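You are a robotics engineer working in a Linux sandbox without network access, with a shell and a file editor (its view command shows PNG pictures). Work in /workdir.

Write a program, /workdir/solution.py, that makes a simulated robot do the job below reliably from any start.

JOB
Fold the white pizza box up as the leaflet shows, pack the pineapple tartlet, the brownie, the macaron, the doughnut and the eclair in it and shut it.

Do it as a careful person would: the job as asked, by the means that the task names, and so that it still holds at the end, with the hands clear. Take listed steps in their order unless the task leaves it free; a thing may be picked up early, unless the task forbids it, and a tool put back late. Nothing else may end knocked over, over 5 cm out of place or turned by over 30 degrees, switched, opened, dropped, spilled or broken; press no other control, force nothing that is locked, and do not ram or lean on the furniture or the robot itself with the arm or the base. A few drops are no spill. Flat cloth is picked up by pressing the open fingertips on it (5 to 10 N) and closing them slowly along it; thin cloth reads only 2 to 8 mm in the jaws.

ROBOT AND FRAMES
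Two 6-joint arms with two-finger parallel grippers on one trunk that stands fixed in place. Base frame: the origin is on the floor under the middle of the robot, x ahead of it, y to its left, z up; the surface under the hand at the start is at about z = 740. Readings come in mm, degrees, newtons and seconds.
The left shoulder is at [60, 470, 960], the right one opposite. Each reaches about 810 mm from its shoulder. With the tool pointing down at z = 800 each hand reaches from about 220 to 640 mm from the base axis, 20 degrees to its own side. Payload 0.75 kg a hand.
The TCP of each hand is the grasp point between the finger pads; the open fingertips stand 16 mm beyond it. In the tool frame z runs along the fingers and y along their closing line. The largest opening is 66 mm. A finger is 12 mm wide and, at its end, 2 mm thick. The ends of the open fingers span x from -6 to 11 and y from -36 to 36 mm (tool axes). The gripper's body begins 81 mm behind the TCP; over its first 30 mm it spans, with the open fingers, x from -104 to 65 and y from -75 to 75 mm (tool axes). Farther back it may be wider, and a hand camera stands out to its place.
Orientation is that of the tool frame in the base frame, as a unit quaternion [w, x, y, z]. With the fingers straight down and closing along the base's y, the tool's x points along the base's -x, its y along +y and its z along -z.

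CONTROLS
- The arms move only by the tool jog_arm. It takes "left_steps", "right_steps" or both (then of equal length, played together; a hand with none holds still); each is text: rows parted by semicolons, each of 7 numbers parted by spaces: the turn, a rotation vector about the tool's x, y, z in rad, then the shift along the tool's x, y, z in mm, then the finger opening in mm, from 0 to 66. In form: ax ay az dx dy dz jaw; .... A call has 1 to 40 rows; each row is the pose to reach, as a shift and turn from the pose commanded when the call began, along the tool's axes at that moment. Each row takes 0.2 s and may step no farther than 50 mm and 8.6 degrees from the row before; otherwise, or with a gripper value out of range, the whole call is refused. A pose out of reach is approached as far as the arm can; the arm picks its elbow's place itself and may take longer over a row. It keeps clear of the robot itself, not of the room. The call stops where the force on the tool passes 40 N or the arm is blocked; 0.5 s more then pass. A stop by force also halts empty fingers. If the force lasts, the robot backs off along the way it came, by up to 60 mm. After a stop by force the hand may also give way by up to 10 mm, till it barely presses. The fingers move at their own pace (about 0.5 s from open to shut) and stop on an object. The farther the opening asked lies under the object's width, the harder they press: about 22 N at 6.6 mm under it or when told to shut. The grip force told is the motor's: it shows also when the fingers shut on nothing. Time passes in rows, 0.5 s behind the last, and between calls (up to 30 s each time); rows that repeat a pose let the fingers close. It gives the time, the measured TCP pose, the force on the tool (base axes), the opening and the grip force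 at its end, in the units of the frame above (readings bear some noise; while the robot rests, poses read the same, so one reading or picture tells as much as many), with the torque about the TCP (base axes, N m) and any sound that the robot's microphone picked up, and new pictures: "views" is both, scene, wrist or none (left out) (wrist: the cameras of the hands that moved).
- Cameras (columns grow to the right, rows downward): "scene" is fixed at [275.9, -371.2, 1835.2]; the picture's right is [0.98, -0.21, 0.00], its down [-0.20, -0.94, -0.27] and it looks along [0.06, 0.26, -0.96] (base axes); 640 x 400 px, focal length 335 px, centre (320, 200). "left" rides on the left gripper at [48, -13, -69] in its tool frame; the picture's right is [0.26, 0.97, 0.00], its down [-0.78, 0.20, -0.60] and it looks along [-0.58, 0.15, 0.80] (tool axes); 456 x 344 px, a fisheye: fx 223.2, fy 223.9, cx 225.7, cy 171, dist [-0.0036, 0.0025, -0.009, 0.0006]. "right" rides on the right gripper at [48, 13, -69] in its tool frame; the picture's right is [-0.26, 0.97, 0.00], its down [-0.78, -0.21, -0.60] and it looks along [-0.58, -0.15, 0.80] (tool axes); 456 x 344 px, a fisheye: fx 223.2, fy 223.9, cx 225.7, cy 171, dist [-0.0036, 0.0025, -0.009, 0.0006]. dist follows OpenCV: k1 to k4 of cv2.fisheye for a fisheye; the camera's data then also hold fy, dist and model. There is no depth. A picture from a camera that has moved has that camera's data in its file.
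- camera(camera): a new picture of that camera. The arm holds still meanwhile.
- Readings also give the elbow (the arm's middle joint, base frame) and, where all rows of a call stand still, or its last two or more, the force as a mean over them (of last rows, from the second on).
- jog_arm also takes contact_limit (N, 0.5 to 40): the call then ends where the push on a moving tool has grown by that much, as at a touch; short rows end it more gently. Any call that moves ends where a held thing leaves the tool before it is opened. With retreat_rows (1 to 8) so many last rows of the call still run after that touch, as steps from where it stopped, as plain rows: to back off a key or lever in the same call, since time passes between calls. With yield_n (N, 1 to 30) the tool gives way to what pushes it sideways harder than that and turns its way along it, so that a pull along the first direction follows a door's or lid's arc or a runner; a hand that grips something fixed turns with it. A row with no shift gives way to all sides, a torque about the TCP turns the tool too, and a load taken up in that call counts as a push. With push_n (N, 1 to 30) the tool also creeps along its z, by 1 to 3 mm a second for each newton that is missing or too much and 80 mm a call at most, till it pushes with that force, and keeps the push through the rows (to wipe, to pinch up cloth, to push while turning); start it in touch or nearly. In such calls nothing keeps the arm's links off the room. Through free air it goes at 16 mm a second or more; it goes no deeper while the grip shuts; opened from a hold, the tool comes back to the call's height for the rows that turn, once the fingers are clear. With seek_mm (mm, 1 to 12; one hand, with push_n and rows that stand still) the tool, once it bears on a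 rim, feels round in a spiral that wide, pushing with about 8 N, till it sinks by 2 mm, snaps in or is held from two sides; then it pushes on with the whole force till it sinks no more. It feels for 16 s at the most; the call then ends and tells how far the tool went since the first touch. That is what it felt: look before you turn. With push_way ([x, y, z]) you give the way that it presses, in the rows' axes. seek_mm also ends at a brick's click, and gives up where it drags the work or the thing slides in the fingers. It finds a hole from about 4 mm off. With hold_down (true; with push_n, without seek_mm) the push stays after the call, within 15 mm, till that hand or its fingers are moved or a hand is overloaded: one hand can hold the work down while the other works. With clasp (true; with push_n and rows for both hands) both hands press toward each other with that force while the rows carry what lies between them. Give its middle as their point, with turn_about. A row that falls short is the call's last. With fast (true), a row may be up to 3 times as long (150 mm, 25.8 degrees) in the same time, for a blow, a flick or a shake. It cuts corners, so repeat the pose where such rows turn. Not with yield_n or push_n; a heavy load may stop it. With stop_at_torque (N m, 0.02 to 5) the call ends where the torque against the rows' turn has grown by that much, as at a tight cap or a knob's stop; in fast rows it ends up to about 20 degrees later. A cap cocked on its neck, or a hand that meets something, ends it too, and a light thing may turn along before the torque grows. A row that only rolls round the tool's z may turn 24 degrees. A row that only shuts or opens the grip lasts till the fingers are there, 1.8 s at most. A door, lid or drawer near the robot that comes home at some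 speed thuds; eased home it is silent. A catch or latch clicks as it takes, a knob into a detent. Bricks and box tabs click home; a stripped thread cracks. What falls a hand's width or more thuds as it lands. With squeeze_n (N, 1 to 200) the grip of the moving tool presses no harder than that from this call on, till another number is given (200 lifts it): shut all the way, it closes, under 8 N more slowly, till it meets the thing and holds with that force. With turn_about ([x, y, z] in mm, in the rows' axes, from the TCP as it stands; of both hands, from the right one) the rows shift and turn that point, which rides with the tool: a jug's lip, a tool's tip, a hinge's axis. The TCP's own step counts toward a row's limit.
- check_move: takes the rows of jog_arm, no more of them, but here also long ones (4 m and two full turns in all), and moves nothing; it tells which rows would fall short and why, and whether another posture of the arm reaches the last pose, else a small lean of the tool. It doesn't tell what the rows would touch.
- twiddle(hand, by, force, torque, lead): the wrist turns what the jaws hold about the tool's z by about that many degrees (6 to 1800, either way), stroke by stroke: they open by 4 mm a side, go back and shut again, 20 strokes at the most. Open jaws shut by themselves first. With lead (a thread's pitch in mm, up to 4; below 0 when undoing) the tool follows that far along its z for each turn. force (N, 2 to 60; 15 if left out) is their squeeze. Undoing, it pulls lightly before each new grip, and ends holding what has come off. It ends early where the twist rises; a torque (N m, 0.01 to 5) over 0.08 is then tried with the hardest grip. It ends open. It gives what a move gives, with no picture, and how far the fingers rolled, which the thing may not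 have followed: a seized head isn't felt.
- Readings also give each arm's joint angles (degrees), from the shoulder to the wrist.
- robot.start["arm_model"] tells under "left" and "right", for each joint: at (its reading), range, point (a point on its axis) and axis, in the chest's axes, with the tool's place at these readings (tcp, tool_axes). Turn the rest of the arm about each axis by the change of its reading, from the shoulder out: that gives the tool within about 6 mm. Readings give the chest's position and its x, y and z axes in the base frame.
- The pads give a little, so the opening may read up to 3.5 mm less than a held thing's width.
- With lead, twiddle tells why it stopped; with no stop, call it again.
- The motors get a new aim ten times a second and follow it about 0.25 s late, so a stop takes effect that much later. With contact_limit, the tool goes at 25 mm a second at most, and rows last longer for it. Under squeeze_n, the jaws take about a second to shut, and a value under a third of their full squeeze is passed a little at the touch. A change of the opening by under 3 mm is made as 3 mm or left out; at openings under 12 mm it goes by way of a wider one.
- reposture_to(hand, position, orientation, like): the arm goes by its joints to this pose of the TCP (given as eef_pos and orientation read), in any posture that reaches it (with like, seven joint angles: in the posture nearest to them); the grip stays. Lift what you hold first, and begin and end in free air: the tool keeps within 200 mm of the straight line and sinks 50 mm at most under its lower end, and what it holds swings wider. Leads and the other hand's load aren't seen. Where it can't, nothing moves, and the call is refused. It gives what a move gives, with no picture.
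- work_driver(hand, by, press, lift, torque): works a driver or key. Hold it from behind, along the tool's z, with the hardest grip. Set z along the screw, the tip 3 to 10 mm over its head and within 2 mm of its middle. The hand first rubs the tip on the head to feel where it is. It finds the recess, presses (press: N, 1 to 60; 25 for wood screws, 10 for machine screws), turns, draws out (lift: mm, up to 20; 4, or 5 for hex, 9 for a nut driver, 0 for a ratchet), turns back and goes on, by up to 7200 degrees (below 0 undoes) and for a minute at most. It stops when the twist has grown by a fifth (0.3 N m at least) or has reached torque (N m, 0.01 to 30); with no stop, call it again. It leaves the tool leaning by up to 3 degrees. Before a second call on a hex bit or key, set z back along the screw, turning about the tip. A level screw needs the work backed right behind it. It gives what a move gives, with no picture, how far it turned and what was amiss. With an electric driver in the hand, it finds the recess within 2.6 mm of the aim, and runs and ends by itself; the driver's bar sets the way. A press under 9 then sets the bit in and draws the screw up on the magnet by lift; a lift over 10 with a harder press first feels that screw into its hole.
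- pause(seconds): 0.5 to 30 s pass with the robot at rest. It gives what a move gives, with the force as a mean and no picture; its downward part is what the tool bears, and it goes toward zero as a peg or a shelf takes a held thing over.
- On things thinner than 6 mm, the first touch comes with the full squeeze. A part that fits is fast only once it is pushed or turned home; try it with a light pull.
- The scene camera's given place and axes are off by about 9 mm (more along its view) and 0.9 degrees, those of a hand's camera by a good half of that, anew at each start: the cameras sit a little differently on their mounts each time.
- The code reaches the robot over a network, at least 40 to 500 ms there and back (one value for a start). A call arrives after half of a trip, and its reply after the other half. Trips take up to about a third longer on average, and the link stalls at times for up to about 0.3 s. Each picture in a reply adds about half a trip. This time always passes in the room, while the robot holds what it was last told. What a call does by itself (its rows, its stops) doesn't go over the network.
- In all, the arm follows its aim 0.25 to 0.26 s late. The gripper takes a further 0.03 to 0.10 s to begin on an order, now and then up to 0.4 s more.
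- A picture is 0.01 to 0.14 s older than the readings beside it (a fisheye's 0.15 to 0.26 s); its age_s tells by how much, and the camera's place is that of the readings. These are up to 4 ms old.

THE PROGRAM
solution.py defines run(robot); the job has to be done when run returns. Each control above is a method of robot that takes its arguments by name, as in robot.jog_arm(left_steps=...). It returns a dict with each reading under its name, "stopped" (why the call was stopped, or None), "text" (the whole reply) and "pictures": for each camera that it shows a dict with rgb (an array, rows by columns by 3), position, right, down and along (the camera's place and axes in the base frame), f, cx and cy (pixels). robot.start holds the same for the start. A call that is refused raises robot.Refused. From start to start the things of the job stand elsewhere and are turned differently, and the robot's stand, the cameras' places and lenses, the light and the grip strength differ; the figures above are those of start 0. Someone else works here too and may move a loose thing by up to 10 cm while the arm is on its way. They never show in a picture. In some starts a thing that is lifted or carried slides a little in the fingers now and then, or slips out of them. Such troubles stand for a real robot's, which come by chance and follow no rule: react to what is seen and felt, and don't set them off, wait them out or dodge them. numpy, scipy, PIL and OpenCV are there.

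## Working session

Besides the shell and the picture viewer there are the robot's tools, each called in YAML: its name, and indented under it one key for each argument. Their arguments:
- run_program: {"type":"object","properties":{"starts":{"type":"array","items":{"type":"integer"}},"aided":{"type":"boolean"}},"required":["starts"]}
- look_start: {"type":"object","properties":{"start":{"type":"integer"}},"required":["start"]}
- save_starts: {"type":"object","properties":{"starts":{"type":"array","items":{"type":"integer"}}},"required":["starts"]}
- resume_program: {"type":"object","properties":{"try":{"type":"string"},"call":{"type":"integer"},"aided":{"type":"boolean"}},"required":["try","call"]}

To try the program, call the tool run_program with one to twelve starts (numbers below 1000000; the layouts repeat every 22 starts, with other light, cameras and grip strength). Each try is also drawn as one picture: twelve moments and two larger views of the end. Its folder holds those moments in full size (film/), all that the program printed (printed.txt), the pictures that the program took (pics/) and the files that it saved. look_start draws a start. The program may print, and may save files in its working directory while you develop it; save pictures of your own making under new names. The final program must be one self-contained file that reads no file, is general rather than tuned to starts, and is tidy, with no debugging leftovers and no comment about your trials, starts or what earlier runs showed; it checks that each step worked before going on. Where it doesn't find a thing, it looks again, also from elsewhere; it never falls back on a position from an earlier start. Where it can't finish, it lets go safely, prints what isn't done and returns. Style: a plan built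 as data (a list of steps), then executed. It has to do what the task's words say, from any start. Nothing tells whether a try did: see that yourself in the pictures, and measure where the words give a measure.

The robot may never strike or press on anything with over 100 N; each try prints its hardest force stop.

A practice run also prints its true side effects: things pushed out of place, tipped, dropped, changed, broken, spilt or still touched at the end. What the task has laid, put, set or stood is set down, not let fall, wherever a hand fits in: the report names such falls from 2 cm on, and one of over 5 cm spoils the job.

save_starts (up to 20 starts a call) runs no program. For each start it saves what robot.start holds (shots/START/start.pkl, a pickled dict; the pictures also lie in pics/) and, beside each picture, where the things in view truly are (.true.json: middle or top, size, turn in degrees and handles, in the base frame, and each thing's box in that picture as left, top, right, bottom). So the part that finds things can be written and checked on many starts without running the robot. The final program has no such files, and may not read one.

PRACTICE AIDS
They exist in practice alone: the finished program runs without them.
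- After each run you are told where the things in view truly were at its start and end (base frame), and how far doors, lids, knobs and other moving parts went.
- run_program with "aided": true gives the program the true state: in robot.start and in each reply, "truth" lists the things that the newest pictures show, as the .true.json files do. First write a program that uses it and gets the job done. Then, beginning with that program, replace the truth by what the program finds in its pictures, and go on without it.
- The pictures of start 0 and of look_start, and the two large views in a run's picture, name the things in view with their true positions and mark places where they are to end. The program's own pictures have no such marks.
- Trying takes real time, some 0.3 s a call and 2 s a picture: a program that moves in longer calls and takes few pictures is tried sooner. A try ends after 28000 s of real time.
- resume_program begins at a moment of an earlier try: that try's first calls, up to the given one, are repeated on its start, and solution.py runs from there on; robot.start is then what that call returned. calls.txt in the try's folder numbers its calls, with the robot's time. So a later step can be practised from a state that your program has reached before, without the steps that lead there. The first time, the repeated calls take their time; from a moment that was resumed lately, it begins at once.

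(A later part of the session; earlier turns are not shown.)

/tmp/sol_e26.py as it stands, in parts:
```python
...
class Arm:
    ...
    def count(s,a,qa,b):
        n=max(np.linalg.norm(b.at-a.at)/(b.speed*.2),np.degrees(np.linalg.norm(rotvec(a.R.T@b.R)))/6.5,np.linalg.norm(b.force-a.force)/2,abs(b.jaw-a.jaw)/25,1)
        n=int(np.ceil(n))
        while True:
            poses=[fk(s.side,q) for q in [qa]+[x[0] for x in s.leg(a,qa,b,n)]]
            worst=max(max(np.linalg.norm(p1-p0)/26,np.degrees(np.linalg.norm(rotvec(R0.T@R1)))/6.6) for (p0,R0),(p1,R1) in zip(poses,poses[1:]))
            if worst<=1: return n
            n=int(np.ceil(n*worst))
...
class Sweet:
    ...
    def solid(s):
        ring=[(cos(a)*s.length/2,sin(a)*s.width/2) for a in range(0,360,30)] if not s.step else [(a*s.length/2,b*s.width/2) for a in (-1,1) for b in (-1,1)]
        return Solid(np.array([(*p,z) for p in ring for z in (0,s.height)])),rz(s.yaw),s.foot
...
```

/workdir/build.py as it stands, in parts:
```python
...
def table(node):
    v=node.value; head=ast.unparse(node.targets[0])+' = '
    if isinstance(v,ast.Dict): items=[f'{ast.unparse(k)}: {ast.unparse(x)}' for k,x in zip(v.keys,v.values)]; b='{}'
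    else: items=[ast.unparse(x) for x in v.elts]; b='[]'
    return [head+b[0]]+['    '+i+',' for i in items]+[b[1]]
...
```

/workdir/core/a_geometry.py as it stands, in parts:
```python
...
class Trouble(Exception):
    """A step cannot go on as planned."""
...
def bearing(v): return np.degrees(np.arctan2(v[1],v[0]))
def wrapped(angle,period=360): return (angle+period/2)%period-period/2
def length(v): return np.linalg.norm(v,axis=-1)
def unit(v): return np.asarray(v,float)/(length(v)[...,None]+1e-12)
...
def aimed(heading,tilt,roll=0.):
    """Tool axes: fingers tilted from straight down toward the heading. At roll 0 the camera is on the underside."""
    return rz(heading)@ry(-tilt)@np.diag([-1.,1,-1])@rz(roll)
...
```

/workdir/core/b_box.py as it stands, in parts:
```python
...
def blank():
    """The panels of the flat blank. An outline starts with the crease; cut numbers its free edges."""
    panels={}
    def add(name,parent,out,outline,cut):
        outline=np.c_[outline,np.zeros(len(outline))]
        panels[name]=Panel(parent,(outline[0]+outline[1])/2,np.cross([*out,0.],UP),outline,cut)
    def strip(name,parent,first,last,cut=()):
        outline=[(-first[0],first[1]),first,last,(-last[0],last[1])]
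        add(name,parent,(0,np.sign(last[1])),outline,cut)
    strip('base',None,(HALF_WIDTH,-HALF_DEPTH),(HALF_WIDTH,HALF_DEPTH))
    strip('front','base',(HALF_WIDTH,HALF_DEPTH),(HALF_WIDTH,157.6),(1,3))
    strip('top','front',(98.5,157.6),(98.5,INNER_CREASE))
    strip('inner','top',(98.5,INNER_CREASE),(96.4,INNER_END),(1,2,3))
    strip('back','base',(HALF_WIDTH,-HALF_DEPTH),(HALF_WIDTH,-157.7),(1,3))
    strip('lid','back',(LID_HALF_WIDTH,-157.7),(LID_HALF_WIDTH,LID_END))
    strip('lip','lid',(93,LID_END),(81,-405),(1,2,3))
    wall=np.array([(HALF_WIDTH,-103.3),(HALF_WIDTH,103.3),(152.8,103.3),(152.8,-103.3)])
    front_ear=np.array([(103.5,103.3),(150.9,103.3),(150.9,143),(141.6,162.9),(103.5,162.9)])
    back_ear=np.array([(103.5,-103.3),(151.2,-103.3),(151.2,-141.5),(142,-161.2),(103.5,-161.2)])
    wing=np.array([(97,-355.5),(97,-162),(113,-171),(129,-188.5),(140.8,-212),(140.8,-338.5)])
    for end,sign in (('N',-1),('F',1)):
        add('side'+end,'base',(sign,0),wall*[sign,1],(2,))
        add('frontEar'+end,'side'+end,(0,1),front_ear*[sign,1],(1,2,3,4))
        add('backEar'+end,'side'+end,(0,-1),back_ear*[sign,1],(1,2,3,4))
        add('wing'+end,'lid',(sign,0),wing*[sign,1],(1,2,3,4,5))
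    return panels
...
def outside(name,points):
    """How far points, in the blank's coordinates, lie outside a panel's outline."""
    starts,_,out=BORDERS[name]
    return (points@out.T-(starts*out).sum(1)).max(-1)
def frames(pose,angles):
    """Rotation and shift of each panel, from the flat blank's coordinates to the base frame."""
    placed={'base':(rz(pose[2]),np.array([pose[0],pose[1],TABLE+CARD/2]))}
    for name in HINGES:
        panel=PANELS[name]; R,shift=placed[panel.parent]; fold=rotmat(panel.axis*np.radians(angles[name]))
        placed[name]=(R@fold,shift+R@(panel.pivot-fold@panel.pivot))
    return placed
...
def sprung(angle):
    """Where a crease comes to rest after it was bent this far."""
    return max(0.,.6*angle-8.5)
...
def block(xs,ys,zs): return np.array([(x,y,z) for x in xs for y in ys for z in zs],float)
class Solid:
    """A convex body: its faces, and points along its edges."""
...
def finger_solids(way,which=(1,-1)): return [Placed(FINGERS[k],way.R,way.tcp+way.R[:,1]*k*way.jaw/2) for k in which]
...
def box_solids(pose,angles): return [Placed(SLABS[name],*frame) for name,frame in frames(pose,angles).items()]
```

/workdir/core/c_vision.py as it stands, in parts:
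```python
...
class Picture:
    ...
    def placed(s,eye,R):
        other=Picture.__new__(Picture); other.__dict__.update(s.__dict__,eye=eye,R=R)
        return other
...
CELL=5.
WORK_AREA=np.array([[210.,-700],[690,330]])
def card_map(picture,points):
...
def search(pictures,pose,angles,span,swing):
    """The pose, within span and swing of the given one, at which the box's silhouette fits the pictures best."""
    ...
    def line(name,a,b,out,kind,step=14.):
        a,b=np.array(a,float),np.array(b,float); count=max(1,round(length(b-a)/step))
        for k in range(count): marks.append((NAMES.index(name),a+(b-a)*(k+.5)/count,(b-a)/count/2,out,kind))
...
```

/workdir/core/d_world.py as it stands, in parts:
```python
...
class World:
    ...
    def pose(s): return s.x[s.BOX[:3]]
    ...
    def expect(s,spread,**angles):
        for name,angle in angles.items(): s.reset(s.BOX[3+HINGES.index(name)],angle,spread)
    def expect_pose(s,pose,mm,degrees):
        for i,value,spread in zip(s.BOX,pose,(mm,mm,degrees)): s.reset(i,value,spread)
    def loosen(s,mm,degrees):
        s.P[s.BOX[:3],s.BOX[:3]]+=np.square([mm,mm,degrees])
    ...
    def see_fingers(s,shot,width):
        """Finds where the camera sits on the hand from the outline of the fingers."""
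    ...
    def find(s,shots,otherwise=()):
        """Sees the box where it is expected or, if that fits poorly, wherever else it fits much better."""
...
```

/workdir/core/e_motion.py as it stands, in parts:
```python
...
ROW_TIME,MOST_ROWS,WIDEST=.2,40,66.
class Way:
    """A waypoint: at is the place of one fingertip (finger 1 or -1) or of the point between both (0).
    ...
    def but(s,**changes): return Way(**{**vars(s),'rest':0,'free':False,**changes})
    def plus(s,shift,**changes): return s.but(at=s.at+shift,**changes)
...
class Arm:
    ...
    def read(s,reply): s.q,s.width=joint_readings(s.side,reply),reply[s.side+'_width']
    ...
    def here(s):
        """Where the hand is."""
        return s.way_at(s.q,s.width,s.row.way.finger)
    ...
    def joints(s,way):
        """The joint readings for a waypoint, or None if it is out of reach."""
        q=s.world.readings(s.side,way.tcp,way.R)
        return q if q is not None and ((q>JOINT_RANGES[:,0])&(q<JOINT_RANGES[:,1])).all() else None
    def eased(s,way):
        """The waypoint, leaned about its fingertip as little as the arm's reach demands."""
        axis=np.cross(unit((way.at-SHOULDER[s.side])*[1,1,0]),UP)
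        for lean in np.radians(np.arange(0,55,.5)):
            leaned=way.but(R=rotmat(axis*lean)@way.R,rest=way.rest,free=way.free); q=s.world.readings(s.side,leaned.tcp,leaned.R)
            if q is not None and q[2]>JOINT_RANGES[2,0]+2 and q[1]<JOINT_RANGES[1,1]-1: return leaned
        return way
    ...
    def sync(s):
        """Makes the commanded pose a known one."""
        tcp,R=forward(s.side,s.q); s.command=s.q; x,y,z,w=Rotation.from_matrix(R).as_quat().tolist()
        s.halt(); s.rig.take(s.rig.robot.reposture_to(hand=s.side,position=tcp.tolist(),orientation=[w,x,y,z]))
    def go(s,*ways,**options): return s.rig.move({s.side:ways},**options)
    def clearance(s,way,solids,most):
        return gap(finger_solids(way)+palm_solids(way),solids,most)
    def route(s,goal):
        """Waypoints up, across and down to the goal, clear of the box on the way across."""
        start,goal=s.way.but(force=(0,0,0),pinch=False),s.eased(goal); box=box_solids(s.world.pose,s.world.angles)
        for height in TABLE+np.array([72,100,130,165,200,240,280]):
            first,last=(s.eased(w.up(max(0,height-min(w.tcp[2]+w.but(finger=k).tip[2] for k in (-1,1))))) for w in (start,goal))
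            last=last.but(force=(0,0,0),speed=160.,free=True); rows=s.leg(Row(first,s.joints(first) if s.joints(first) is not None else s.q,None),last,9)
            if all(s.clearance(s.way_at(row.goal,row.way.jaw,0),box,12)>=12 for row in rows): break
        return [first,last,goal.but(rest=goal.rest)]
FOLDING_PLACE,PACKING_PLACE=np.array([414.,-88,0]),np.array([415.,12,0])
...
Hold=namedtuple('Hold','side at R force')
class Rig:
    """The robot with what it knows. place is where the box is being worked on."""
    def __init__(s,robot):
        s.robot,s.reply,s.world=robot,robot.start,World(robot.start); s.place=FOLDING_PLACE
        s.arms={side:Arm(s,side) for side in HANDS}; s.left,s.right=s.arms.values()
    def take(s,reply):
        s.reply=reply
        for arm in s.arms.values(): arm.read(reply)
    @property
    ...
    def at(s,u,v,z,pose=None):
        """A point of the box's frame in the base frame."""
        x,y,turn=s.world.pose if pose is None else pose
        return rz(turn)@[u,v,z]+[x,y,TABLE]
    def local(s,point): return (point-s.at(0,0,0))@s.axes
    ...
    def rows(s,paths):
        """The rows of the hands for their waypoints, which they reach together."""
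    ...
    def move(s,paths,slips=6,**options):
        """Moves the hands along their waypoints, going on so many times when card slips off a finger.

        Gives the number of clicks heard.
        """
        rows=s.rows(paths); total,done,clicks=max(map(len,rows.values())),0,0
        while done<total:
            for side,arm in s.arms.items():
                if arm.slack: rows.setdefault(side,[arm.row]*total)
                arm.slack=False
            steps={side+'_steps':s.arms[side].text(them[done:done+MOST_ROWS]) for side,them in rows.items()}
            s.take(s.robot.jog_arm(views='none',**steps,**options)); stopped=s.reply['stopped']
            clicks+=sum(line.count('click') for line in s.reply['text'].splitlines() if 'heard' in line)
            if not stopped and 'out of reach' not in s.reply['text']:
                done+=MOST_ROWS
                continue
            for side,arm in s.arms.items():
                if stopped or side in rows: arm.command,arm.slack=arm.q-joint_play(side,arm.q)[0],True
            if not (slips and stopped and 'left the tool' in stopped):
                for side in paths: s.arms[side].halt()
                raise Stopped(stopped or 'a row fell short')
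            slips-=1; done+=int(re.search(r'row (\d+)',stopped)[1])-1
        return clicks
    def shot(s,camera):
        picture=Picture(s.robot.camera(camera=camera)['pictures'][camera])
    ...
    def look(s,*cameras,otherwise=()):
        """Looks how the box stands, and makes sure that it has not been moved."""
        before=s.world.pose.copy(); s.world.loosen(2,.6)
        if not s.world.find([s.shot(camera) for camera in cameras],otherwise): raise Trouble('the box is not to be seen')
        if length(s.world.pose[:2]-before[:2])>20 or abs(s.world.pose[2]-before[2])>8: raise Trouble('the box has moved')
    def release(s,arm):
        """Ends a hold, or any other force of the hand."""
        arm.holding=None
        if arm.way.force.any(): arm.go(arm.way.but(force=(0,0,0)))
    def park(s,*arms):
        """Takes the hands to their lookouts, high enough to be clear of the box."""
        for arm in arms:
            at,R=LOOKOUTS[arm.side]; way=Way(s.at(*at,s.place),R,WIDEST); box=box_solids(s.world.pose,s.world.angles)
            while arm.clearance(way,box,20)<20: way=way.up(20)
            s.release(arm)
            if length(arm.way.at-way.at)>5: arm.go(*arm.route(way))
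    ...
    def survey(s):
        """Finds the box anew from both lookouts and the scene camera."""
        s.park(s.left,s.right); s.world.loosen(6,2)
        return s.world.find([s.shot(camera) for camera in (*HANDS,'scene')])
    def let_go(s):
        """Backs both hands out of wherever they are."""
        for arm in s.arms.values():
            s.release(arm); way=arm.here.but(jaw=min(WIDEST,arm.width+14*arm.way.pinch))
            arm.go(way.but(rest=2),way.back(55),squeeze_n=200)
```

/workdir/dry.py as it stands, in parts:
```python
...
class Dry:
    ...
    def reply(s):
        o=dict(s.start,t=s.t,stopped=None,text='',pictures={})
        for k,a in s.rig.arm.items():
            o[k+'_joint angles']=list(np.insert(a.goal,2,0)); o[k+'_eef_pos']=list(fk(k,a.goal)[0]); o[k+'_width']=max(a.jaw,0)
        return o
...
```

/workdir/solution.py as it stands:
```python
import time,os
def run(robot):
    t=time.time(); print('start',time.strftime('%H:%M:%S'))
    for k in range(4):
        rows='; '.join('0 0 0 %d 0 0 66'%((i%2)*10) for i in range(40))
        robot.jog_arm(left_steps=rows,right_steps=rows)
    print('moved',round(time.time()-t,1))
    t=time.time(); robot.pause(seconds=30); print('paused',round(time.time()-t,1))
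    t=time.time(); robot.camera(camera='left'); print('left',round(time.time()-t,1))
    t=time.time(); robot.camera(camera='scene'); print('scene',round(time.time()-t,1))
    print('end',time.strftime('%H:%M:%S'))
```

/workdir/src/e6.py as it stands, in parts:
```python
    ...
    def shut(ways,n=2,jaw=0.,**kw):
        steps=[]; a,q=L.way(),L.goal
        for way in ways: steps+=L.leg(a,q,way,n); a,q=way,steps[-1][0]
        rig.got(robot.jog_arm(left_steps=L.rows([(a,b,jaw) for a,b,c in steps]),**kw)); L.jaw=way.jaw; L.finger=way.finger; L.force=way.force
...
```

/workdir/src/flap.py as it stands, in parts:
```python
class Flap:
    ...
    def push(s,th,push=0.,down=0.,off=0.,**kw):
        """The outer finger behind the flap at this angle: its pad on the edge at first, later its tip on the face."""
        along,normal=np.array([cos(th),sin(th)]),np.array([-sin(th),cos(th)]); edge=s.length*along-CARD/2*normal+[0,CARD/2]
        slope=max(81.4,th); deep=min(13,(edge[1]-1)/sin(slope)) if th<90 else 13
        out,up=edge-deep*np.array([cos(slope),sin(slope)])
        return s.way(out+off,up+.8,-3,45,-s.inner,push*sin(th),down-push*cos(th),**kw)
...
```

```bash
cd /workdir && cat > core/f_folding.py <<'E'
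'## Finding and placing the box'
VIEWPOINTS=[{'left':Way((342,90,850),aimed(-50,25),66),'right':Way((342,-360,850),aimed(40,10),66)},
            {'left':Way((442,60,830),aimed(-60,30,80),40),'right':Way((452,-270,830),aimed(60,25,-80),40)},
            {'left':Way((352,30,820),aimed(-40,10,-30),66),'right':Way((352,-290,820),aimed(50,5,20),66)}]
def find_box(rig):
    """Finds the flat blank, and learns the errors of both arms by looking at it from several places."""
    world,sightings=rig.world,0; world.expect_pose([*WORK_MIDDLE,0],20,5)
    for arm in rig.arms.values(): arm.sync()
    for ways in (None,*VIEWPOINTS):
        if ways: rig.move({side:[way.but(free=True,rest=2)] for side,way in ways.items()})
        shots=[rig.shot(side) for side in HANDS]
        for shot in shots: world.see_fingers(shot,rig.arms[shot.camera].width)
        sightings+=bool(world.find(shots) if sightings else world.search(shots[not ways:]+[rig.shot('scene')],160,50))
    if sightings<3: raise Trouble('the box is not to be seen')
def slide_flat(rig):
    """Drags the blank to its place with the fingertips of both hands."""
    def pressing(side,pose,**more):
        point=rig.at(*spots[side],CARD,pose); out=point-SHOULDER[side]
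        return Way(point,aimed(bearing(out),np.clip((length(out[:2])-470)/5,0,42)),14,**more)
    def dragging(side):
        pull=unit(pressing(side,rig.place).at-pressing(side,start).at)*5-8*UP
        return [pressing(side,start+(rig.place-start)*part,force=pull,speed=50) for part in np.linspace(.1,1,10)]
    spots={'left':(0,135 if rig.world.angles['front']<10 else 40),'right':(0,-200)}
    for side,arm in rig.arms.items():
        rig.release(arm); arm.go(*arm.route(pressing(side,rig.world.pose).up(72,jaw=WIDEST)))
    rig.look(*HANDS); start=rig.world.pose.copy()
    rig.move({side:[pressing(side,start).up(20),pressing(side,start,speed=40),pressing(side,start,force=-8*UP,rest=1)] for side in HANDS})
    rig.world.expect_pose(rig.place,12,3); rig.move({side:dragging(side) for side in HANDS})
    rig.move({side:[arm.here,arm.here.up(72,jaw=WIDEST,rest=2)] for side,arm in rig.arms.items()})
ASTRIDE_FRONT=ry(-12)@aimed(-90,0,-90)
def slide_formed(rig):
    """Takes the box to its place by its front wall."""
    arm,grip=rig.left,(0,103.2,17); rig.park(rig.right); rig.release(arm)
    arm.go(*arm.route(rig.way(grip,ASTRIDE_FRONT,WIDEST).up(70))); rig.look(*HANDS); way=rig.way(grip,ASTRIDE_FRONT,32)
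    arm.go(way.up(50),way.but(speed=60)); arm.go(way.but(jaw=10,pinch=True,rest=4),squeeze_n=15)
    rig.world.expect_pose(rig.place,6,3); way=rig.way(grip,ASTRIDE_FRONT,32)
    arm.go(way.but(jaw=10,pinch=True,speed=70,rest=1)); arm.go(way.but(rest=2),way.up(50),way.up(70,jaw=WIDEST,rest=2),squeeze_n=200)
def bring_to(rig,place):
    """Sees to it that the box stands at the place."""
    rig.place=place
    for _ in range(4):
        if length(rig.world.pose[:2]-place[:2])<10 and abs(rig.world.pose[2]-place[2])<4: return
        (slide_flat if place is FOLDING_PLACE else slide_formed)(rig)
        if not rig.world.find([rig.shot(side) for side in HANDS]): raise Trouble('the box is not to be seen')
    raise Trouble('the box does not come to its place')
def touching(rig,arm,name,angles,spot,R,jaw=0.,finger=0,off=0.,push=0.,force=(0,0,0),**more):
    """The waypoint that lays a fingertip on a spot of a panel's outer face, were the hinges at these angles."""
    axes,shift=frames(rig.world.pose,{**rig.world.angles,**angles})[name]; inward=axes[:,2]
    way=Way(axes@[*spot,0]+shift,rig.axes@R,jaw,finger,force+inward*push,**more)
    way.R=arm.eased(way.plus(-inward*(off+8))).R
    points=np.vstack([solid.points@A.T+at for solid,A,at in finger_solids(way,(finger,) if finger else (1,-1))])
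    points=(points-shift)@axes; way.at-=inward*(CARD/2+off+points[outside(name,points)<1,2].max())
    return way
'## Folding flaps that lie flat'
BASE_BY_LEFT=Hold('left',(0,80,CARD+1),aimed(-66,30),16)
BASE_BY_RIGHT=Hold('right',(0,-45,CARD+1),aimed(90,30),19)
BACK_BY_LEFT=Hold('left',(0,-125,CARD+1),ry(-10)@aimed(-90,35,-90),18)
class Flap:
    """A flap, and how a hand works on it: at which station of its crease, and turned how.

    Lengths go outward from the crease and up from the table. most_lean is how far the hand can lean back there.
    """
    def __init__(s,name,side,station,heading,height,roll,tilt=0,most_lean=50):
        s.name,s.side,s.station,s.heading=name,side,station,heading
        s.height,s.roll,s.tilt,s.most_lean=height,roll,tilt,most_lean; s.inner=-np.sign(roll)
    def way(s,rig,out,up,lean,jaw,finger,inward=0.,down=0.,**more):
        A=rig.axes@rz(s.heading)
        return Way(rig.at(*s.station,up)+A[:,0]*out,A@ry(-lean)@rx(s.tilt)@aimed(0,0,s.roll),jaw,finger,A@[-inward,0,-down],**more)
    def over(s,rig):
        angle=rig.world.angles[s.name]
        return s.way(rig,-8,CARD+max(25,10+s.height*sin(angle)),-3,WIDEST,s.inner,rest=2)
    def approach(s,rig):
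        arm=rig.arms[s.side]; arm.go(*arm.route(s.over(rig))); rig.look(s.side)
    def stroke(s,rig):
        """Pins the card down with one fingertip, nips the flap's edge with the other and leans back. Tells if it held."""
        def pinning(lean,jaw,inward=0.,down=19.,**more): return s.way(rig,-inset,CARD+1.8*max(0,sin(lean)),lean,jaw,s.inner,inward,down,**more)
        arm,angle=rig.arms[s.side],max(0,rig.world.angles[s.name]); inset=9. if angle<15 else 5.
        span=inset+s.height*cos(angle); wide=min(WIDEST,span+12)
        leans=np.r_[-2.5,-2,-1.5,-.5,1:min(s.most_lean,31):2.5] if angle<4 else np.linspace(2,s.most_lean,13)
        arm.go(pinning(-3,wide,down=0).up(5),pinning(-3,wide,down=0,speed=25),pinning(-3,wide))
        arm.go(pinning(-3,span-1,5,pinch=True,rest=3),squeeze_n=12 if angle<15 else 20)
        rig.world.expect(10,**{s.name:max(angle,sprung(leans[-1]+angle+6))}); rig.world.loosen(5,1.5)
        arm.go(*[pinning(lean,arm.width-1,10,pinch=True) for lean in leans]); held=arm.width>span-12
        arm.go(pinning(leans[-1],min(WIDEST,arm.width+20),down=14),pinning(leans[-1]*.6,wide,down=8),pinning(5,wide,down=0).up(4),s.over(rig),squeeze_n=200)
        return held
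    def behind(s,rig,angle,push=0.,down=0.,off=0.,**more):
        """The outer finger behind the flap at this angle: its pad on the edge at first, later its tip on the face."""
        edge=np.array([s.height*cos(angle)+CARD/2*sin(angle),s.height*sin(angle)+CARD/2*(1-cos(angle))])
        slope=max(81.4,angle); deep=min(13,(edge[1]-1)/sin(slope)) if angle<90 else 13
        out,up=edge[0]-deep*cos(slope)+off,edge[1]-deep*sin(slope)+.8
        return s.way(rig,out,up,-3,45,-s.inner,push*sin(angle),down-push*cos(angle),**more)
    def push_over(s,rig,top):
        """Lifts the flap by strokes until a finger fits behind it, and pushes it over to the angle top."""
        arm=rig.arms[s.side]; s.approach(rig)
        for _ in range(5):
            if rig.world.angles[s.name]>28: break
            s.stroke(rig); rig.look(s.side)
        else: raise Trouble('the flap does not rise')
        start=min(rig.world.angles[s.name],95); rig.world.expect(25,**{s.name:65}); rig.world.loosen(3,1)
        rising=[s.behind(rig,angle,min(3,(angle-start)*.3),speed=60) for angle in np.linspace(start,100,9)]
        sinking=[s.behind(rig,angle,3,speed=60) for angle in np.arange(115,top-5,15)]
        arm.go(s.behind(rig,start,off=9).up(25),s.behind(rig,start,off=9,speed=60),*rising,*sinking,s.behind(rig,top,3,6*(top>170),speed=40,rest=5))
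def fold_wall(rig,flap):
    """Bends a side wall so far over, against its own ears, that it stays upright."""
    bring_to(rig,FOLDING_PLACE); rig.hold(BASE_BY_LEFT); flap.push_over(rig,138)
    arm,angles,end=rig.arms[flap.side],np.arange(172,124,-1.),flap.name[-1]; heights=[flap.behind(rig,a).at[2] for a in angles]
    rig.world.expect(14,**{'frontEar'+end:-30,'backEar'+end:-30})
    for force in (0,13,18,22,22,22,24,24):
        if force: arm.go(flap.behind(rig,bent+1,force*.5,force*.55,rest=8))
        bent=np.interp(arm.here.at[2],heights,angles)
        if bent>158: break
    inside=flap.way(rig,flap.height*.28,flap.height*.72,-3,45,flap.inner,speed=60)
    clear=flap.way(rig,-6,flap.height*.75,-3,45,flap.inner)
    arm.go(*[flap.behind(rig,angle) for angle in np.linspace(bent,85,6)],inside,clear,clear.up(40,jaw=WIDEST,rest=2))
    rig.world.expect(4,**{flap.name:83}); rig.world.expect(8,**{'frontEar'+end:-42,'backEar'+end:-42}); rig.look(flap.side)
    if bent<150: raise Trouble('the wall does not bend far enough')
def fold_lid_flap(rig,flap,top):
    """Bends a wing or the lip of the lid over to the angle top, from which it springs back to where it is wanted."""
    bring_to(rig,PACKING_PLACE); rig.hold(BACK_BY_LEFT); flap.push_over(rig,top); rest=sprung(top-3)
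    clear=flap.behind(rig,rest-8,off=3)
    rig.arms[flap.side].go(*[flap.behind(rig,angle) for angle in np.linspace(top,rest,5)[1:]],clear,clear.up(40,rest=2))
    rig.world.expect(4,**{flap.name:rest}); rig.look(flap.side,otherwise=[{flap.name:35}])
'## Folding the ears and the front wall'
def fold_ear(rig,name,tilt,lean=0):
    """Pushes an ear round with the shut fingers, which tilt toward the box's middle and lean outward."""
    def behind(angle,give=1.,**more):
        spot=(across*(HALF_WIDTH+29),along*(103.3+np.interp(angle,[-45,40],[28,40])))
        angles={name:angle,wall:upright+give*np.interp(angle,[0,40,100,150],[0,2,2,-3])}
        return touching(rig,arm,name,angles,spot,ry(across*lean)@aimed(-along*90,tilt,-along*90),**more)
    across,along=(1 if name.endswith('F') else -1),(1 if name.startswith('front') else -1)
    arm,hold=(rig.left,BASE_BY_RIGHT) if along>0 else (rig.right,BASE_BY_LEFT)
    world,wall,upright,top=rig.world,PANELS[name].parent,83.,168.; bring_to(rig,FOLDING_PLACE); rig.hold(hold)
    arm.go(*arm.route(behind(min(world.angles[name],88),off=12).up(45,jaw=30,rest=2))); rig.look(arm.side)
    start,rest=min(world.angles[name],88),sprung(top)-3; first=behind(start,0,off=12,speed=80)
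    pushing=[behind(angle,push=1.5,speed=60) for angle in np.linspace(start,top,13)]
    leaving=[behind(angle,0,off=off) for angle,off in zip(np.linspace(top,rest,5)[1:],(0,2,5,10))]
    world.expect(35,**{name:40}); world.expect(5,**{wall:upright})
    arm.go(first.up(35),first,*pushing,pushing[-1].but(rest=4)); arm.go(*leaving,leaving[-1].up(50,jaw=30,rest=2))
    world.expect(5,**{name:90}); rig.look(arm.side,otherwise=[{name:angle} for angle in (-40,10,55)])
def stand_wall(rig,name,tilt):
    """Pushes a side wall, which gave way while its ears were folded, upright again."""
    def behind(angle,**more):
        return touching(rig,rig.left,name,{name:angle},(139 if name=='sideF' else -139,88),aimed(-90,tilt,-90),**more)
    bring_to(rig,FOLDING_PLACE); rig.hold(BASE_BY_RIGHT); clear=behind(70,off=5)
    rig.left.go(*rig.left.route(clear),behind(80),behind(96,push=1.5,speed=60,rest=1),clear,clear.up(45))
    rig.world.expect(3,**{name:91})
INNER_WALL=Flap('inner','left',(22,INNER_CREASE),90,48.7,90,-14,30)
def raise_front(rig):
    """Lifts the edge of the inner wall, gets a finger under it and takes the whole front up by it."""
    def under(angle,curl=1.,**more):
        angles=dict(front=angle,top=min(9,.6*angle)*curl,inner=lifted+min(22-lifted,angle)*curl)
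        spot=(0,INNER_END-np.interp(angle,[0,8,28],[2.6,4.6,22]))
        return touching(rig,arm,'inner',angles,spot,aimed(-90,35,-90),34,-1,**more)
    arm,world,lifted=rig.left,rig.world,5.5; bring_to(rig,FOLDING_PLACE); rig.hold(BASE_BY_RIGHT); INNER_WALL.approach(rig)
    if not any(INNER_WALL.stroke(rig) for _ in range(3)): raise Trouble('the edge of the inner wall slips away')
    world.expect(2,inner=lifted,top=1); rig.look('left')
    arm.go(*arm.route(under(0,off=3).back(22)),under(0,off=3,force=-1.5*UP,speed=40)); world.expect(20,front=30)
    arm.go(*[under(angle,push=1,speed=60) for angle in np.linspace(0,88,17)])
    arm.go(under(75,.7),under(60,.4,off=2),under(45,0,off=5),under(42,0,off=5).back(40,rest=2))
    world.expect(5,front=42); world.expect(3,top=2,inner=8); rig.look('left',otherwise=[dict(front=0)])
def roll_front(rig):
    """Stands the front wall up between the fingers and rolls the inner wall over the ears."""
    def astride(front,roll,off,push=0.,**more):
        angles=dict(front=front,top=roll/2,inner=roll/2); placed=frames(world.pose,angles|{k:v for k,v in world.angles.items() if k not in angles})
        def outer(name,v): return rig.local(placed[name][0]@[0,v,-CARD/2]+placed[name][1])
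        span=outer('inner',199)-outer('front',HALF_DEPTH+np.interp(roll,[60,90,135],[35,30,25]))-[0,off,0]
        R=ry(-np.interp(roll,[90,150],[0,12]))@aimed(-90,np.clip(bearing([-span[1],span[2]]),6,50),-90)
        return touching(rig,arm,'inner',angles,(0,199),R,min(52,length(span)-2),1,push=push,**{'speed':40,**more})
    arm,world=rig.left,rig.world; front,roll=world.angles['front'],world.angles['top']+world.angles['inner']
    path=[(55,20,8),(70,28,8),(85,36,8),(88,60,5,1),(88,80,4,2),(88,100,3,4),(89,120,2,6),(89,140,1,6)]
    ready=astride(front,roll,10); world.expect(15,front=60,top=25,inner=25)
    arm.go(*arm.route(ready.plus(rig.axes@[0,45,30])),ready.plus(rig.axes@[0,25,0]),ready.but(speed=60))
    arm.go(*[astride(max(front,a),max(roll,b),*rest) for a,b,*rest in path])
def tuck_front(rig):
    """Rolls the inner wall down and works it to and fro between the fingers until both its tabs have clicked home."""
    def outer(v,z,jaw,tilt,**more): return rig.way((0,v,z),ry(-12)@aimed(-90,tilt,-90),jaw,-1,**more)
    arm,world=rig.left,rig.world; bring_to(rig,FOLDING_PLACE); rig.hold(BASE_BY_RIGHT); clicks=rig.clicks
    if world.angles['top']+world.angles['inner']<140: roll_front(rig)
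    else: arm.go(*arm.route(outer(114,60,44,3)))
    arm.go(outer(111,23,40,3,speed=40),outer(111,15,44,4,force=-2*UP,speed=40,rest=1))
    arm.go(*[outer(109,15,jaw,5,force=-2*UP,rest=1) for jaw in (32,22,15)])
    for _ in range(6):
        home=rig.clicks>=2
        arm.go(outer(108.5,15,10,6,pinch=True,rest=3),outer(108.5,15,10,-6,pinch=True,rest=2),outer(110,15,20,-4,rest=1),outer(110,15,20,6))
        if home: break
    clear=outer(118,17,30,0); arm.go(clear,clear.up(50),clear.up(70,jaw=WIDEST,rest=2))
    world.expect(2,front=90,top=83,inner=96); rig.look('left',otherwise=[dict(front=55,top=35,inner=35)])
    if rig.clicks<2: raise Trouble('the tabs have not clicked home')
    world.expect(1,**{name:91 for name in HINGES if name.startswith(('side','frontEar'))})
'## The lid'
MIDDLE_BY_LEFT=Hold('left',(0,35,CARD+1),aimed(-90,15,-90),18)
RIM_BY_LEFT=Hold('left',(0,103,RIM),aimed(-90,22,-90),15)
def on_panel(rig,name,spot,**angles):
    """A point of a panel, in the box's frame, were the hinges at these angles."""
    R,shift=frames(rig.world.pose,{**rig.world.angles,**angles})[name]
    return rig.local(R@spot+shift)
def raise_lid(rig):
    """Swings the back wall and the lid up by a wing, and lets them down to where they rest, ajar."""
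    def on_wing(back,lid,jaw=3,pinch=True,**more):
        point=on_panel(rig,'wingN',(-LID_HALF_WIDTH-26,-290,0),back=back,lid=lid,wingN=101)
        return rig.way(point,rx(-.45*(back+lid))@ry(10)@aimed(180,0,-90),jaw,pinch=pinch,**more)
    arm,world=rig.right,rig.world; bring_to(rig,PACKING_PLACE); rig.hold(MIDDLE_BY_LEFT); start=max(0,world.angles['back'])
    arm.go(*arm.route(on_wing(start,0,46,False).up(45,rest=2))); rig.look('right')
    arm.go(on_wing(start,0,46,False,speed=50)); arm.go(on_wing(start,0,rest=6),squeeze_n=12); world.expect(10,back=15)
    if arm.width<.5: raise Trouble('the wing is not between the fingers')
    arm.go(*[on_wing(back,back*.2) for back in np.linspace(start+5,86,10)],slips=0)
    arm.go(*[on_wing(back,back*.1) for back in (70,55,40,26)],slips=0); clear=on_wing(26,2,40,False,rest=2)
    arm.go(clear,clear.back(50,rest=2),squeeze_n=200); world.expect(6,back=21); world.expect(3,lid=2); rig.park(arm); rig.look(*HANDS,otherwise=[dict(back=0)])
def behind_lid(rig,back,lid,**more):
    spot=(0,LID_END+np.interp(back+lid,[5,30,45,105,155],[5,12,14,60,130]))
    return touching(rig,rig.right,'lid',dict(back=back,lid=lid),spot,aimed(90,48,90),**more)
def astride_lip(rig,lid,lip,back=87,push=0.,**more):
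    """One fingertip on the lid and the other on its lip."""
    upper,lower=(on_panel(rig,name,(0,LID_END+v,-CARD/2),back=back,lid=lid,lip=lip) for name,v in (('lid',28),('lip',-21)))
    span=upper-lower
    return rig.way(upper,aimed(-90,bearing([-span[1],span[2]]),-90),length(span),1,rig.axes@[0,-push,0],**more)
def swing_lid_over(rig):
    """The right hand brings the lid from behind until it stands over the box."""
    back,lid=rig.world.angles['back'],rig.world.angles['lid']; low=back+lid<120
    if low: rig.hold(RIM_BY_LEFT)
    ready=behind_lid(rig,back,lid,off=8); rig.world.expect(18,back=45); rig.world.expect(14,lid=25)
    path=[(b,max(lid,l)) for b,l in ((22,0),(35,0),(45,4),(60,8),(75,10),(90,15),(92,25),(92,35)) if b>back+3]
    rig.world.expect(18,back=back); rig.world.expect(14,lid=lid)
    rig.right.go(*rig.right.route(ready.plus(rig.axes@[0,-55,10])),ready.but(speed=50))
    rig.right.go(*[behind_lid(rig,*angles) for angles in path]); rig.release(rig.left)
    if low: rig.left.go(rig.left.way.plus(rig.axes@[0,25,15]),rig.way((0,170,150),aimed(-90,20,-90),45))
    rig.right.go(*[behind_lid(rig,91,angle,speed=60) for angle in (45,55,62) if angle>min(lid,60)])
def shut_lid(rig):
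    """The left hand takes the lid over and tucks its lip in, while the right one keeps the box from sliding back."""
    left,right,world=rig.left,rig.right,rig.world; bring_to(rig,PACKING_PLACE); swing_lid_over(rig)
    ready=astride_lip(rig,60,50,90); stop=rig.way((0,-111.5,38),aimed(90,48,90),speed=30,rest=2)
    left.go(ready.plus(rig.axes@[0,25,35]),ready.up(10),ready.but(speed=50),astride_lip(rig,68,50,speed=50))
    right.go(behind_lid(rig,91,62,off=12),stop.plus(rig.axes@[0,-10,70],speed=120),stop.plus(rig.axes@[0,-22,10],speed=120),stop)
    path=((68,70,0),(69,95,2),(70,112,3),(72,124,3),(78,124,3),(82,122,3))
    left.go(*[astride_lip(rig,lid,lip,push=push,speed=40) for lid,lip,push in path])
    opened=left.way.but(jaw=46,force=(0,0,0),R=rig.axes@aimed(-90,25,-90)); pressing=rig.way((0,68,RIM),aimed(-90,3,-90),46,1,speed=40)
    left.go(opened,opened.but(R=pressing.R),pressing,pressing.but(force=-6*UP,rest=3))
    left.go(pressing,pressing.up(30),pressing.plus(rig.axes@[0,60,110],speed=120)); right.go(stop.plus(rig.axes@[0,-40,0],speed=120))
    world.expect(2,back=89,lid=92,lip=87); world.loosen(4,1); rig.park(left,right)
    rig.look(*HANDS,otherwise=[dict(back=84,lid=66,lip=75),dict(back=47,lid=31,lip=75)])
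E
cat > core/g_packing.py <<'E'
'## Packing'
Pastry=namedtuple('Pastry','name length width height spot symmetry')
Stand=namedtuple('Stand','foot turn')
TARTLET=Pastry('pineapple tartlet',49,49,25,(-40,-57),0)
BROWNIE=Pastry('brownie',40,40,22,(-40,4),90)
MACARON=Pastry('macaron',42,42,24,(-40,60),0)
DOUGHNUT=Pastry('doughnut',56,56,21,(40,-49),0)
ECLAIR=Pastry('eclair',80,28,22,(42,40),180)
PASTRIES=(TARTLET,BROWNIE,MACARON,DOUGHNUT,ECLAIR)
CARRY_TILT,GRIP_HEIGHT,CARRY_HEIGHT=12.,8.,64.
FURNITURE=[Placed(Solid(block(xs,ys,zs),15.),np.eye(3),np.zeros(3)) for xs,ys,zs in (((595,900),(-100,500),(740,1010)),((-100,170),(-610,610),(790,833)))]
def pastry_solid(pastry,stand):
    ring=[(1,1),(1,-1),(-1,1),(-1,-1)] if pastry.symmetry else [(cos(a),sin(a)) for a in range(0,360,30)]
    corners=[(a*pastry.length/2,b*pastry.width/2,z) for a,b in ring for z in (0,pastry.height)]
    return Placed(Solid(np.array(corners)),rz(stand.turn),stand.foot)
def grasp(rig,pastry):
    """The waypoint for taking a pastry that keeps the hand farthest from everything else."""
    arm,stand,options=rig.left,rig.stands[pastry],[]
    around=[pastry_solid(*pair) for pair in rig.stands.items() if pair[0] is not pastry]+box_solids(rig.world.pose,rig.world.angles)[1:]
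    for heading in stand.turn+np.arange(0,360,pastry.symmetry or 15):
        way=Way(stand.foot+UP*GRIP_HEIGHT,aimed(heading,CARRY_TILT),min(WIDEST,pastry.width+18)); q=arm.joints(way)
        if q is not None and arm.joints(way.up(70)) is not None:
            room=gap(finger_solids(way),around,12)+arm.clearance(way,FURNITURE,25)/2
            strain=abs(wrapped(heading-rig.world.pose[2]+90))/30+max(0,abs(q[5])-140)/3+max(0,q[4]-110)/2
            options.append((room-strain,way))
    if not options: raise Trouble(f'the {pastry.name} is out of reach')
    return max(options,key=lambda option:option[0])[1]
def find_pastries(rig): pass
def pack(rig,pastry):
    arm=rig.left; bring_to(rig,PACKING_PLACE); rig.park(rig.right); rig.release(arm); find_pastries(rig); take=grasp(rig,pastry)
    arm.go(*arm.route(take.up(70,rest=2))); rig.shot('left'); find_pastries(rig); take=grasp(rig,pastry)
    arm.go(take.up(28,rest=2)); miss=(arm.here.at-arm.way.at)*[1,1,0]
    arm.go(take.plus(-.7*miss,speed=40,rest=1)); arm.go(arm.way.but(jaw=pastry.width,pinch=True,rest=6),squeeze_n=4)
    height=arm.here.at[2]-rig.stands[pastry].foot[2]
    put=rig.way((*pastry.spot,CARD+height),aimed(-90,CARRY_TILT),pastry.width,pinch=True,speed=50)
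    def carried(way,**more): return way.up(TABLE+CARRY_HEIGHT+height-way.at[2],**more)
    arm.go(carried(arm.way,speed=80),carried(put,speed=150),put.up(-1.5,rest=1),slips=0)
    clear=arm.way.but(jaw=min(WIDEST,pastry.width+9),pinch=False,rest=2)
    arm.go(clear,clear.up(70,speed=120,rest=2),squeeze_n=200); rig.look('left')
    rig.stands[pastry]=Stand(rig.at(*pastry.spot,CARD),rig.world.pose[2]+90)
E
cat > core/h_plan.py <<'E'
'## The plan'
Step=namedtuple('Step','what act arguments check')
def bent(**least): return lambda rig:all(rig.world.angles[name]>angle for name,angle in least.items())
def packed(pastry): return lambda rig:np.abs(rig.local(rig.stands[pastry].foot)[:2]).max()<90
WALL_F=Flap('sideF','right',(HALF_WIDTH,-60),0,51.2,90,10)
WALL_N=Flap('sideN','right',(-HALF_WIDTH,-60),180,51.2,-90,-10)
WING_N=Flap('wingN','right',(-LID_HALF_WIDTH,-235),180,43.8,-90)
WING_F=Flap('wingF','right',(LID_HALF_WIDTH,-295),0,43.8,-90,most_lean=45)
LIP=Flap('lip','right',(0,LID_END),-90,43.7,-90)
PLAN=[Step('find the box',find_box,(),bent()),
      Step('fold up the far side wall',fold_wall,(WALL_F,),bent(sideF=65)),
      Step('fold up the near side wall',fold_wall,(WALL_N,),bent(sideN=65)),
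      Step('fold in the near back ear',fold_ear,('backEarN',15),bent(backEarN=72)),
      Step('fold in the far back ear',fold_ear,('backEarF',20,8),bent(backEarF=72)),
      Step('fold in the near front ear',fold_ear,('frontEarN',20),bent(frontEarN=72)),
      Step('straighten the near side wall',stand_wall,('sideN',20),bent(sideN=78)),
      Step('fold in the far front ear',fold_ear,('frontEarF',38),bent(frontEarF=72)),
      Step('straighten the far side wall',stand_wall,('sideF',42),bent(sideF=78)),
      Step('fold up the front wall',raise_front,(),bent(front=25)),
      Step('roll the inner wall over until its tabs click',tuck_front,(),bent(front=80,top=65,inner=75)),
      Step('fold the near wing of the lid',fold_lid_flap,(WING_N,176),bent(wingN=80)),
      Step('fold the far wing of the lid',fold_lid_flap,(WING_F,176),bent(wingF=80)),
      Step('fold the lip of the lid',fold_lid_flap,(LIP,138),bent(lip=52)),
      Step('fold up the back wall with the lid',raise_lid,(),bent(back=9)),
      *[Step(f'pack the {pastry.name}',pack,(pastry,),packed(pastry)) for pastry in PASTRIES],
      Step('shut the lid',shut_lid,(),bent(back=82,lid=84))]
MOST_TRIES=4
def recover(rig):
    """Lets go, and looks at everything anew from the lookouts."""
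    for _ in range(3):
        try:
            rig.let_go()
            if rig.survey(): return
        except (Trouble,rig.robot.Refused): continue
def attempt(rig,step):
    """Does one step, and tells whether it has worked."""
    try:
        step.act(rig,*step.arguments)
    except (Trouble,rig.robot.Refused) as trouble:
        print(f'Trouble with "{step.what}": {trouble}'); recover(rig)
        return False
    return step.check(rig)
def run(robot):
    rig,tries,done=Rig(robot),Counter(),set()
    while True:
        open_steps=[step for step in PLAN if step not in done or not step.check(rig)]
        if not open_steps or tries[open_steps[0]]>=MOST_TRIES: break
        step=open_steps[0]; tries[step]+=1; done.discard(step)
        if attempt(rig,step): done.add(step)
    if open_steps: recover(rig)
    print('Not done: '+'; '.join(step.what for step in open_steps) if open_steps else 'The box is folded, packed and shut.')
E
python - <<'E'
p='/workdir/core/e_motion.py'; t=open(p).read()
t=t.replace("s.place=FOLDING_PLACE\n","s.place=FOLDING_PLACE\n        s.clicks,s.stands=0,{}\n")
t=t.replace("        s.reply=reply\n","        s.reply=reply; s.clicks+=sum(line.count('click') for line in reply['text'].splitlines() if 'heard' in line)\n")
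t=t.replace("            clicks+=sum(line.count('click') for line in s.reply['text'].splitlines() if 'heard' in line)\n","")
t=t.replace("total,done,clicks=max(map(len,rows.values())),0,0","total,done=max(map(len,rows.values())),0").replace("        return clicks\n","")
t=t.replace('''slips off a finger.

        Gives the number of clicks heard.
        """''','''slips off a finger."""''')
open(p,'w').write(t)
p='/workdir/core/c_vision.py'; t=open(p).read()
t=t.replace("WORK_AREA=np.array([[210.,-700],[690,330]])","WORK_AREA,WORK_MIDDLE=np.array([[210.,-700],[690,330]]),(420.,-100)")
open(p,'w').write(t)
p='/workdir/core/f_folding.py'; t=open(p).read()
t=t.replace("; rig.world.expect(18,back=45); rig.world.expect(14,lid=25)\n","\n").replace("; clicks=rig.clicks\n","\n")
t=t.replace("""; placed=frames(world.pose,angles|{k:v for k,v in world.angles.items() if k not in angles})
        def outer(name,v): return rig.local(placed[name][0]@[0,v,-CARD/2]+placed[name][1])
        span=outer('inner',199)-outer('front',HALF_DEPTH+np.interp(roll,[60,90,135],[35,30,25]))-[0,off,0]
""","""; height=np.interp(roll,[60,90,135],[35,30,25])
        span=on_panel(rig,'inner',(0,199,-CARD/2),**angles)-on_panel(rig,'front',(0,HALF_DEPTH+height,-CARD/2-off),**angles)
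""")
a=t.index("def on_panel"); b=t.index("def raise_lid"); f=t[a:b]; t=t[:a]+t[b:]
t=t.replace("def touching(",f+"def touching(")
open(p,'w').write(t)
E
python build.py && python - <<'E'
import sys; sys.path.insert(0,'/workdir')
from lab import *
for R,name in ((aimed(-90,35,-90),'under'),(ry(-12)@aimed(-90,0,-90),'tuck')):
    print(name,R[:,1])
E
```

```text
Traceback (most recent call last):
  File "/workdir/build.py", line 88, in <module>
    text=core(); print(text.count('\n'),'lines; long:',[i+1 for i,l in enumerate(text.split('\n')) if len(l)>WIDTH])
  File "/workdir/build.py", line 86, in core
    def core(): return pretty('\n'.join(open(f).read() for f in sorted(glob.glob('/workdir/core/*.py'))))
                       ~~~~~~^^^^^^^^^^^^^^^^^^^^^^^^^^^^^^^^^^^^^^^^^^^^^^^^^^^^^^^^^^^^^^^^^^^^^^^^^^^^
  File "/workdir/build.py", line 84, in pretty
    assert ast.dump(ast.parse(text))==ast.dump(tree)
           ^^^^^^^^^^^^^^^^^^^^^^^^^^^^^^^^^^^^^^^^^
AssertionError
```

```bash
cd /workdir && python - <<'E'
p='build.py'; t=open(p).read()
t=t.replace("    assert ast.dump(ast.parse(text))==ast.dump(tree)","    tree.body=[n for i,n in enumerate(tree.body) if i==0 or not (isinstance(n,ast.Expr) and isinstance(n.value,ast.Constant))]\n    assert ast.dump(ast.parse(text))==ast.dump(tree)")
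open(p,'w').write(t)
E
python build.py && python - <<'E'
from lab import *
for R,name in ((aimed(-90,35,-90),'under'),(ry(-12)@aimed(-90,0,-90),'tuck')):
    print(name,R[:,1])
E
sed -n '/^class Flap/,/^def fold_wall/p' solution.py | head -90
```

```text
1667 lines; long: [1217]
under [ 0.   0.8 -0.6]
tuck [0. 1. 0.]
class Flap:
    """A flap, and how a hand works on it: at which station of its crease, and turned how.

    Lengths go outward from the crease and up from the table. most_lean is how far the hand can lean back there.
    """

    def __init__(self, name, side, station, heading, height, roll, tilt=0, most_lean=50):
        self.name, self.side, self.station, self.heading = name, side, station, heading
        self.height, self.roll, self.tilt, self.most_lean = height, roll, tilt, most_lean
        self.inner = -np.sign(roll)

    def way(self, rig, out, up, lean, jaw, finger, inward=0.0, down=0.0, **more):
        A = rig.axes @ rz(self.heading)
        return Way(rig.at(*self.station, up) + A[:, 0] * out, A @ ry(-lean) @ rx(self.tilt) @ aimed(0, 0, self.roll),
                   jaw, finger, A @ [-inward, 0, -down], **more)

    def over(self, rig):
        angle = rig.world.angles[self.name]
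        return self.way(rig, -8, CARD + max(25, 10 + self.height * sin(angle)), -3, WIDEST, self.inner, rest=2)

    def approach(self, rig):
        arm = rig.arms[self.side]
        arm.go(*arm.route(self.over(rig)))
        rig.look(self.side)

    def stroke(self, rig):
        """Pins the card down with one fingertip, nips the flap's edge with the other and leans back. Tells if it held."""

        def pinning(lean, jaw, inward=0.0, down=19.0, **more):
            return self.way(rig, -inset, CARD + 1.8 * max(0, sin(lean)), lean, jaw, self.inner, inward, down, **more)

        arm, angle = rig.arms[self.side], max(0, rig.world.angles[self.name])
        inset = 9.0 if angle < 15 else 5.0
        span = inset + self.height * cos(angle)
        wide = min(WIDEST, span + 12)
        leans = np.r_[-2.5, -2, -1.5, -0.5,
                      1:min(self.most_lean, 31):2.5] if angle < 4 else np.linspace(2, self.most_lean, 13)
        arm.go(pinning(-3, wide, down=0).up(5), pinning(-3, wide, down=0, speed=25), pinning(-3, wide))
        arm.go(pinning(-3, span - 1, 5, pinch=True, rest=3), squeeze_n=12 if angle < 15 else 20)
        rig.world.expect(10, **{self.name: max(angle, sprung(leans[-1] + angle + 6))})
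        rig.world.loosen(5, 1.5)
        arm.go(*[pinning(lean, arm.width - 1, 10, pinch=True) for lean in leans])
        held = arm.width > span - 12
        arm.go(pinning(leans[-1], min(WIDEST, arm.width + 20), down=14), pinning(leans[-1] * 0.6, wide, down=8),
               pinning(5, wide, down=0).up(4), self.over(rig), squeeze_n=200)
        return held

    def behind(self, rig, angle, push=0.0, down=0.0, off=0.0, **more):
        """The outer finger behind the flap at this angle: its pad on the edge at first, later its tip on the face."""
        edge = np.array([self.height * cos(angle) + CARD / 2 * sin(angle),
                         self.height * sin(angle) + CARD / 2 * (1 - cos(angle))])
        slope = max(81.4, angle)
        deep = min(13, (edge[1] - 1) / sin(slope)) if angle < 90 else 13
        out, up = edge[0] - deep * cos(slope) + off, edge[1] - deep * sin(slope) + 0.8
        return self.way(rig, out, up, -3, 45, -self.inner, push * sin(angle), down - push * cos(angle), **more)

    def push_over(self, rig, top):
        """Lifts the flap by strokes until a finger fits behind it, and pushes it over to the angle top."""
        arm = rig.arms[self.side]
        self.approach(rig)
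        for _ in range(5):
            if rig.world.angles[self.name] > 28:
                break
            self.stroke(rig)
            rig.look(self.side)
        else:
            raise Trouble('the flap does not rise')
        start = min(rig.world.angles[self.name], 95)
        rig.world.expect(25, **{self.name: 65})
        rig.world.loosen(3, 1)
        rising = [self.behind(rig, angle, min(3, (angle - start) * 0.3), speed=60)
                  for angle in np.linspace(start, 100, 9)]
        sinking = [self.behind(rig, angle, 3, speed=60) for angle in np.arange(115, top - 5, 15)]
        arm.go(self.behind(rig, start, off=9).up(25), self.behind(rig, start, off=9, speed=60), *rising, *sinking,
               self.behind(rig, top, 3, 6 * (top > 170), speed=40, rest=5))


def fold_wall(rig, flap):
```

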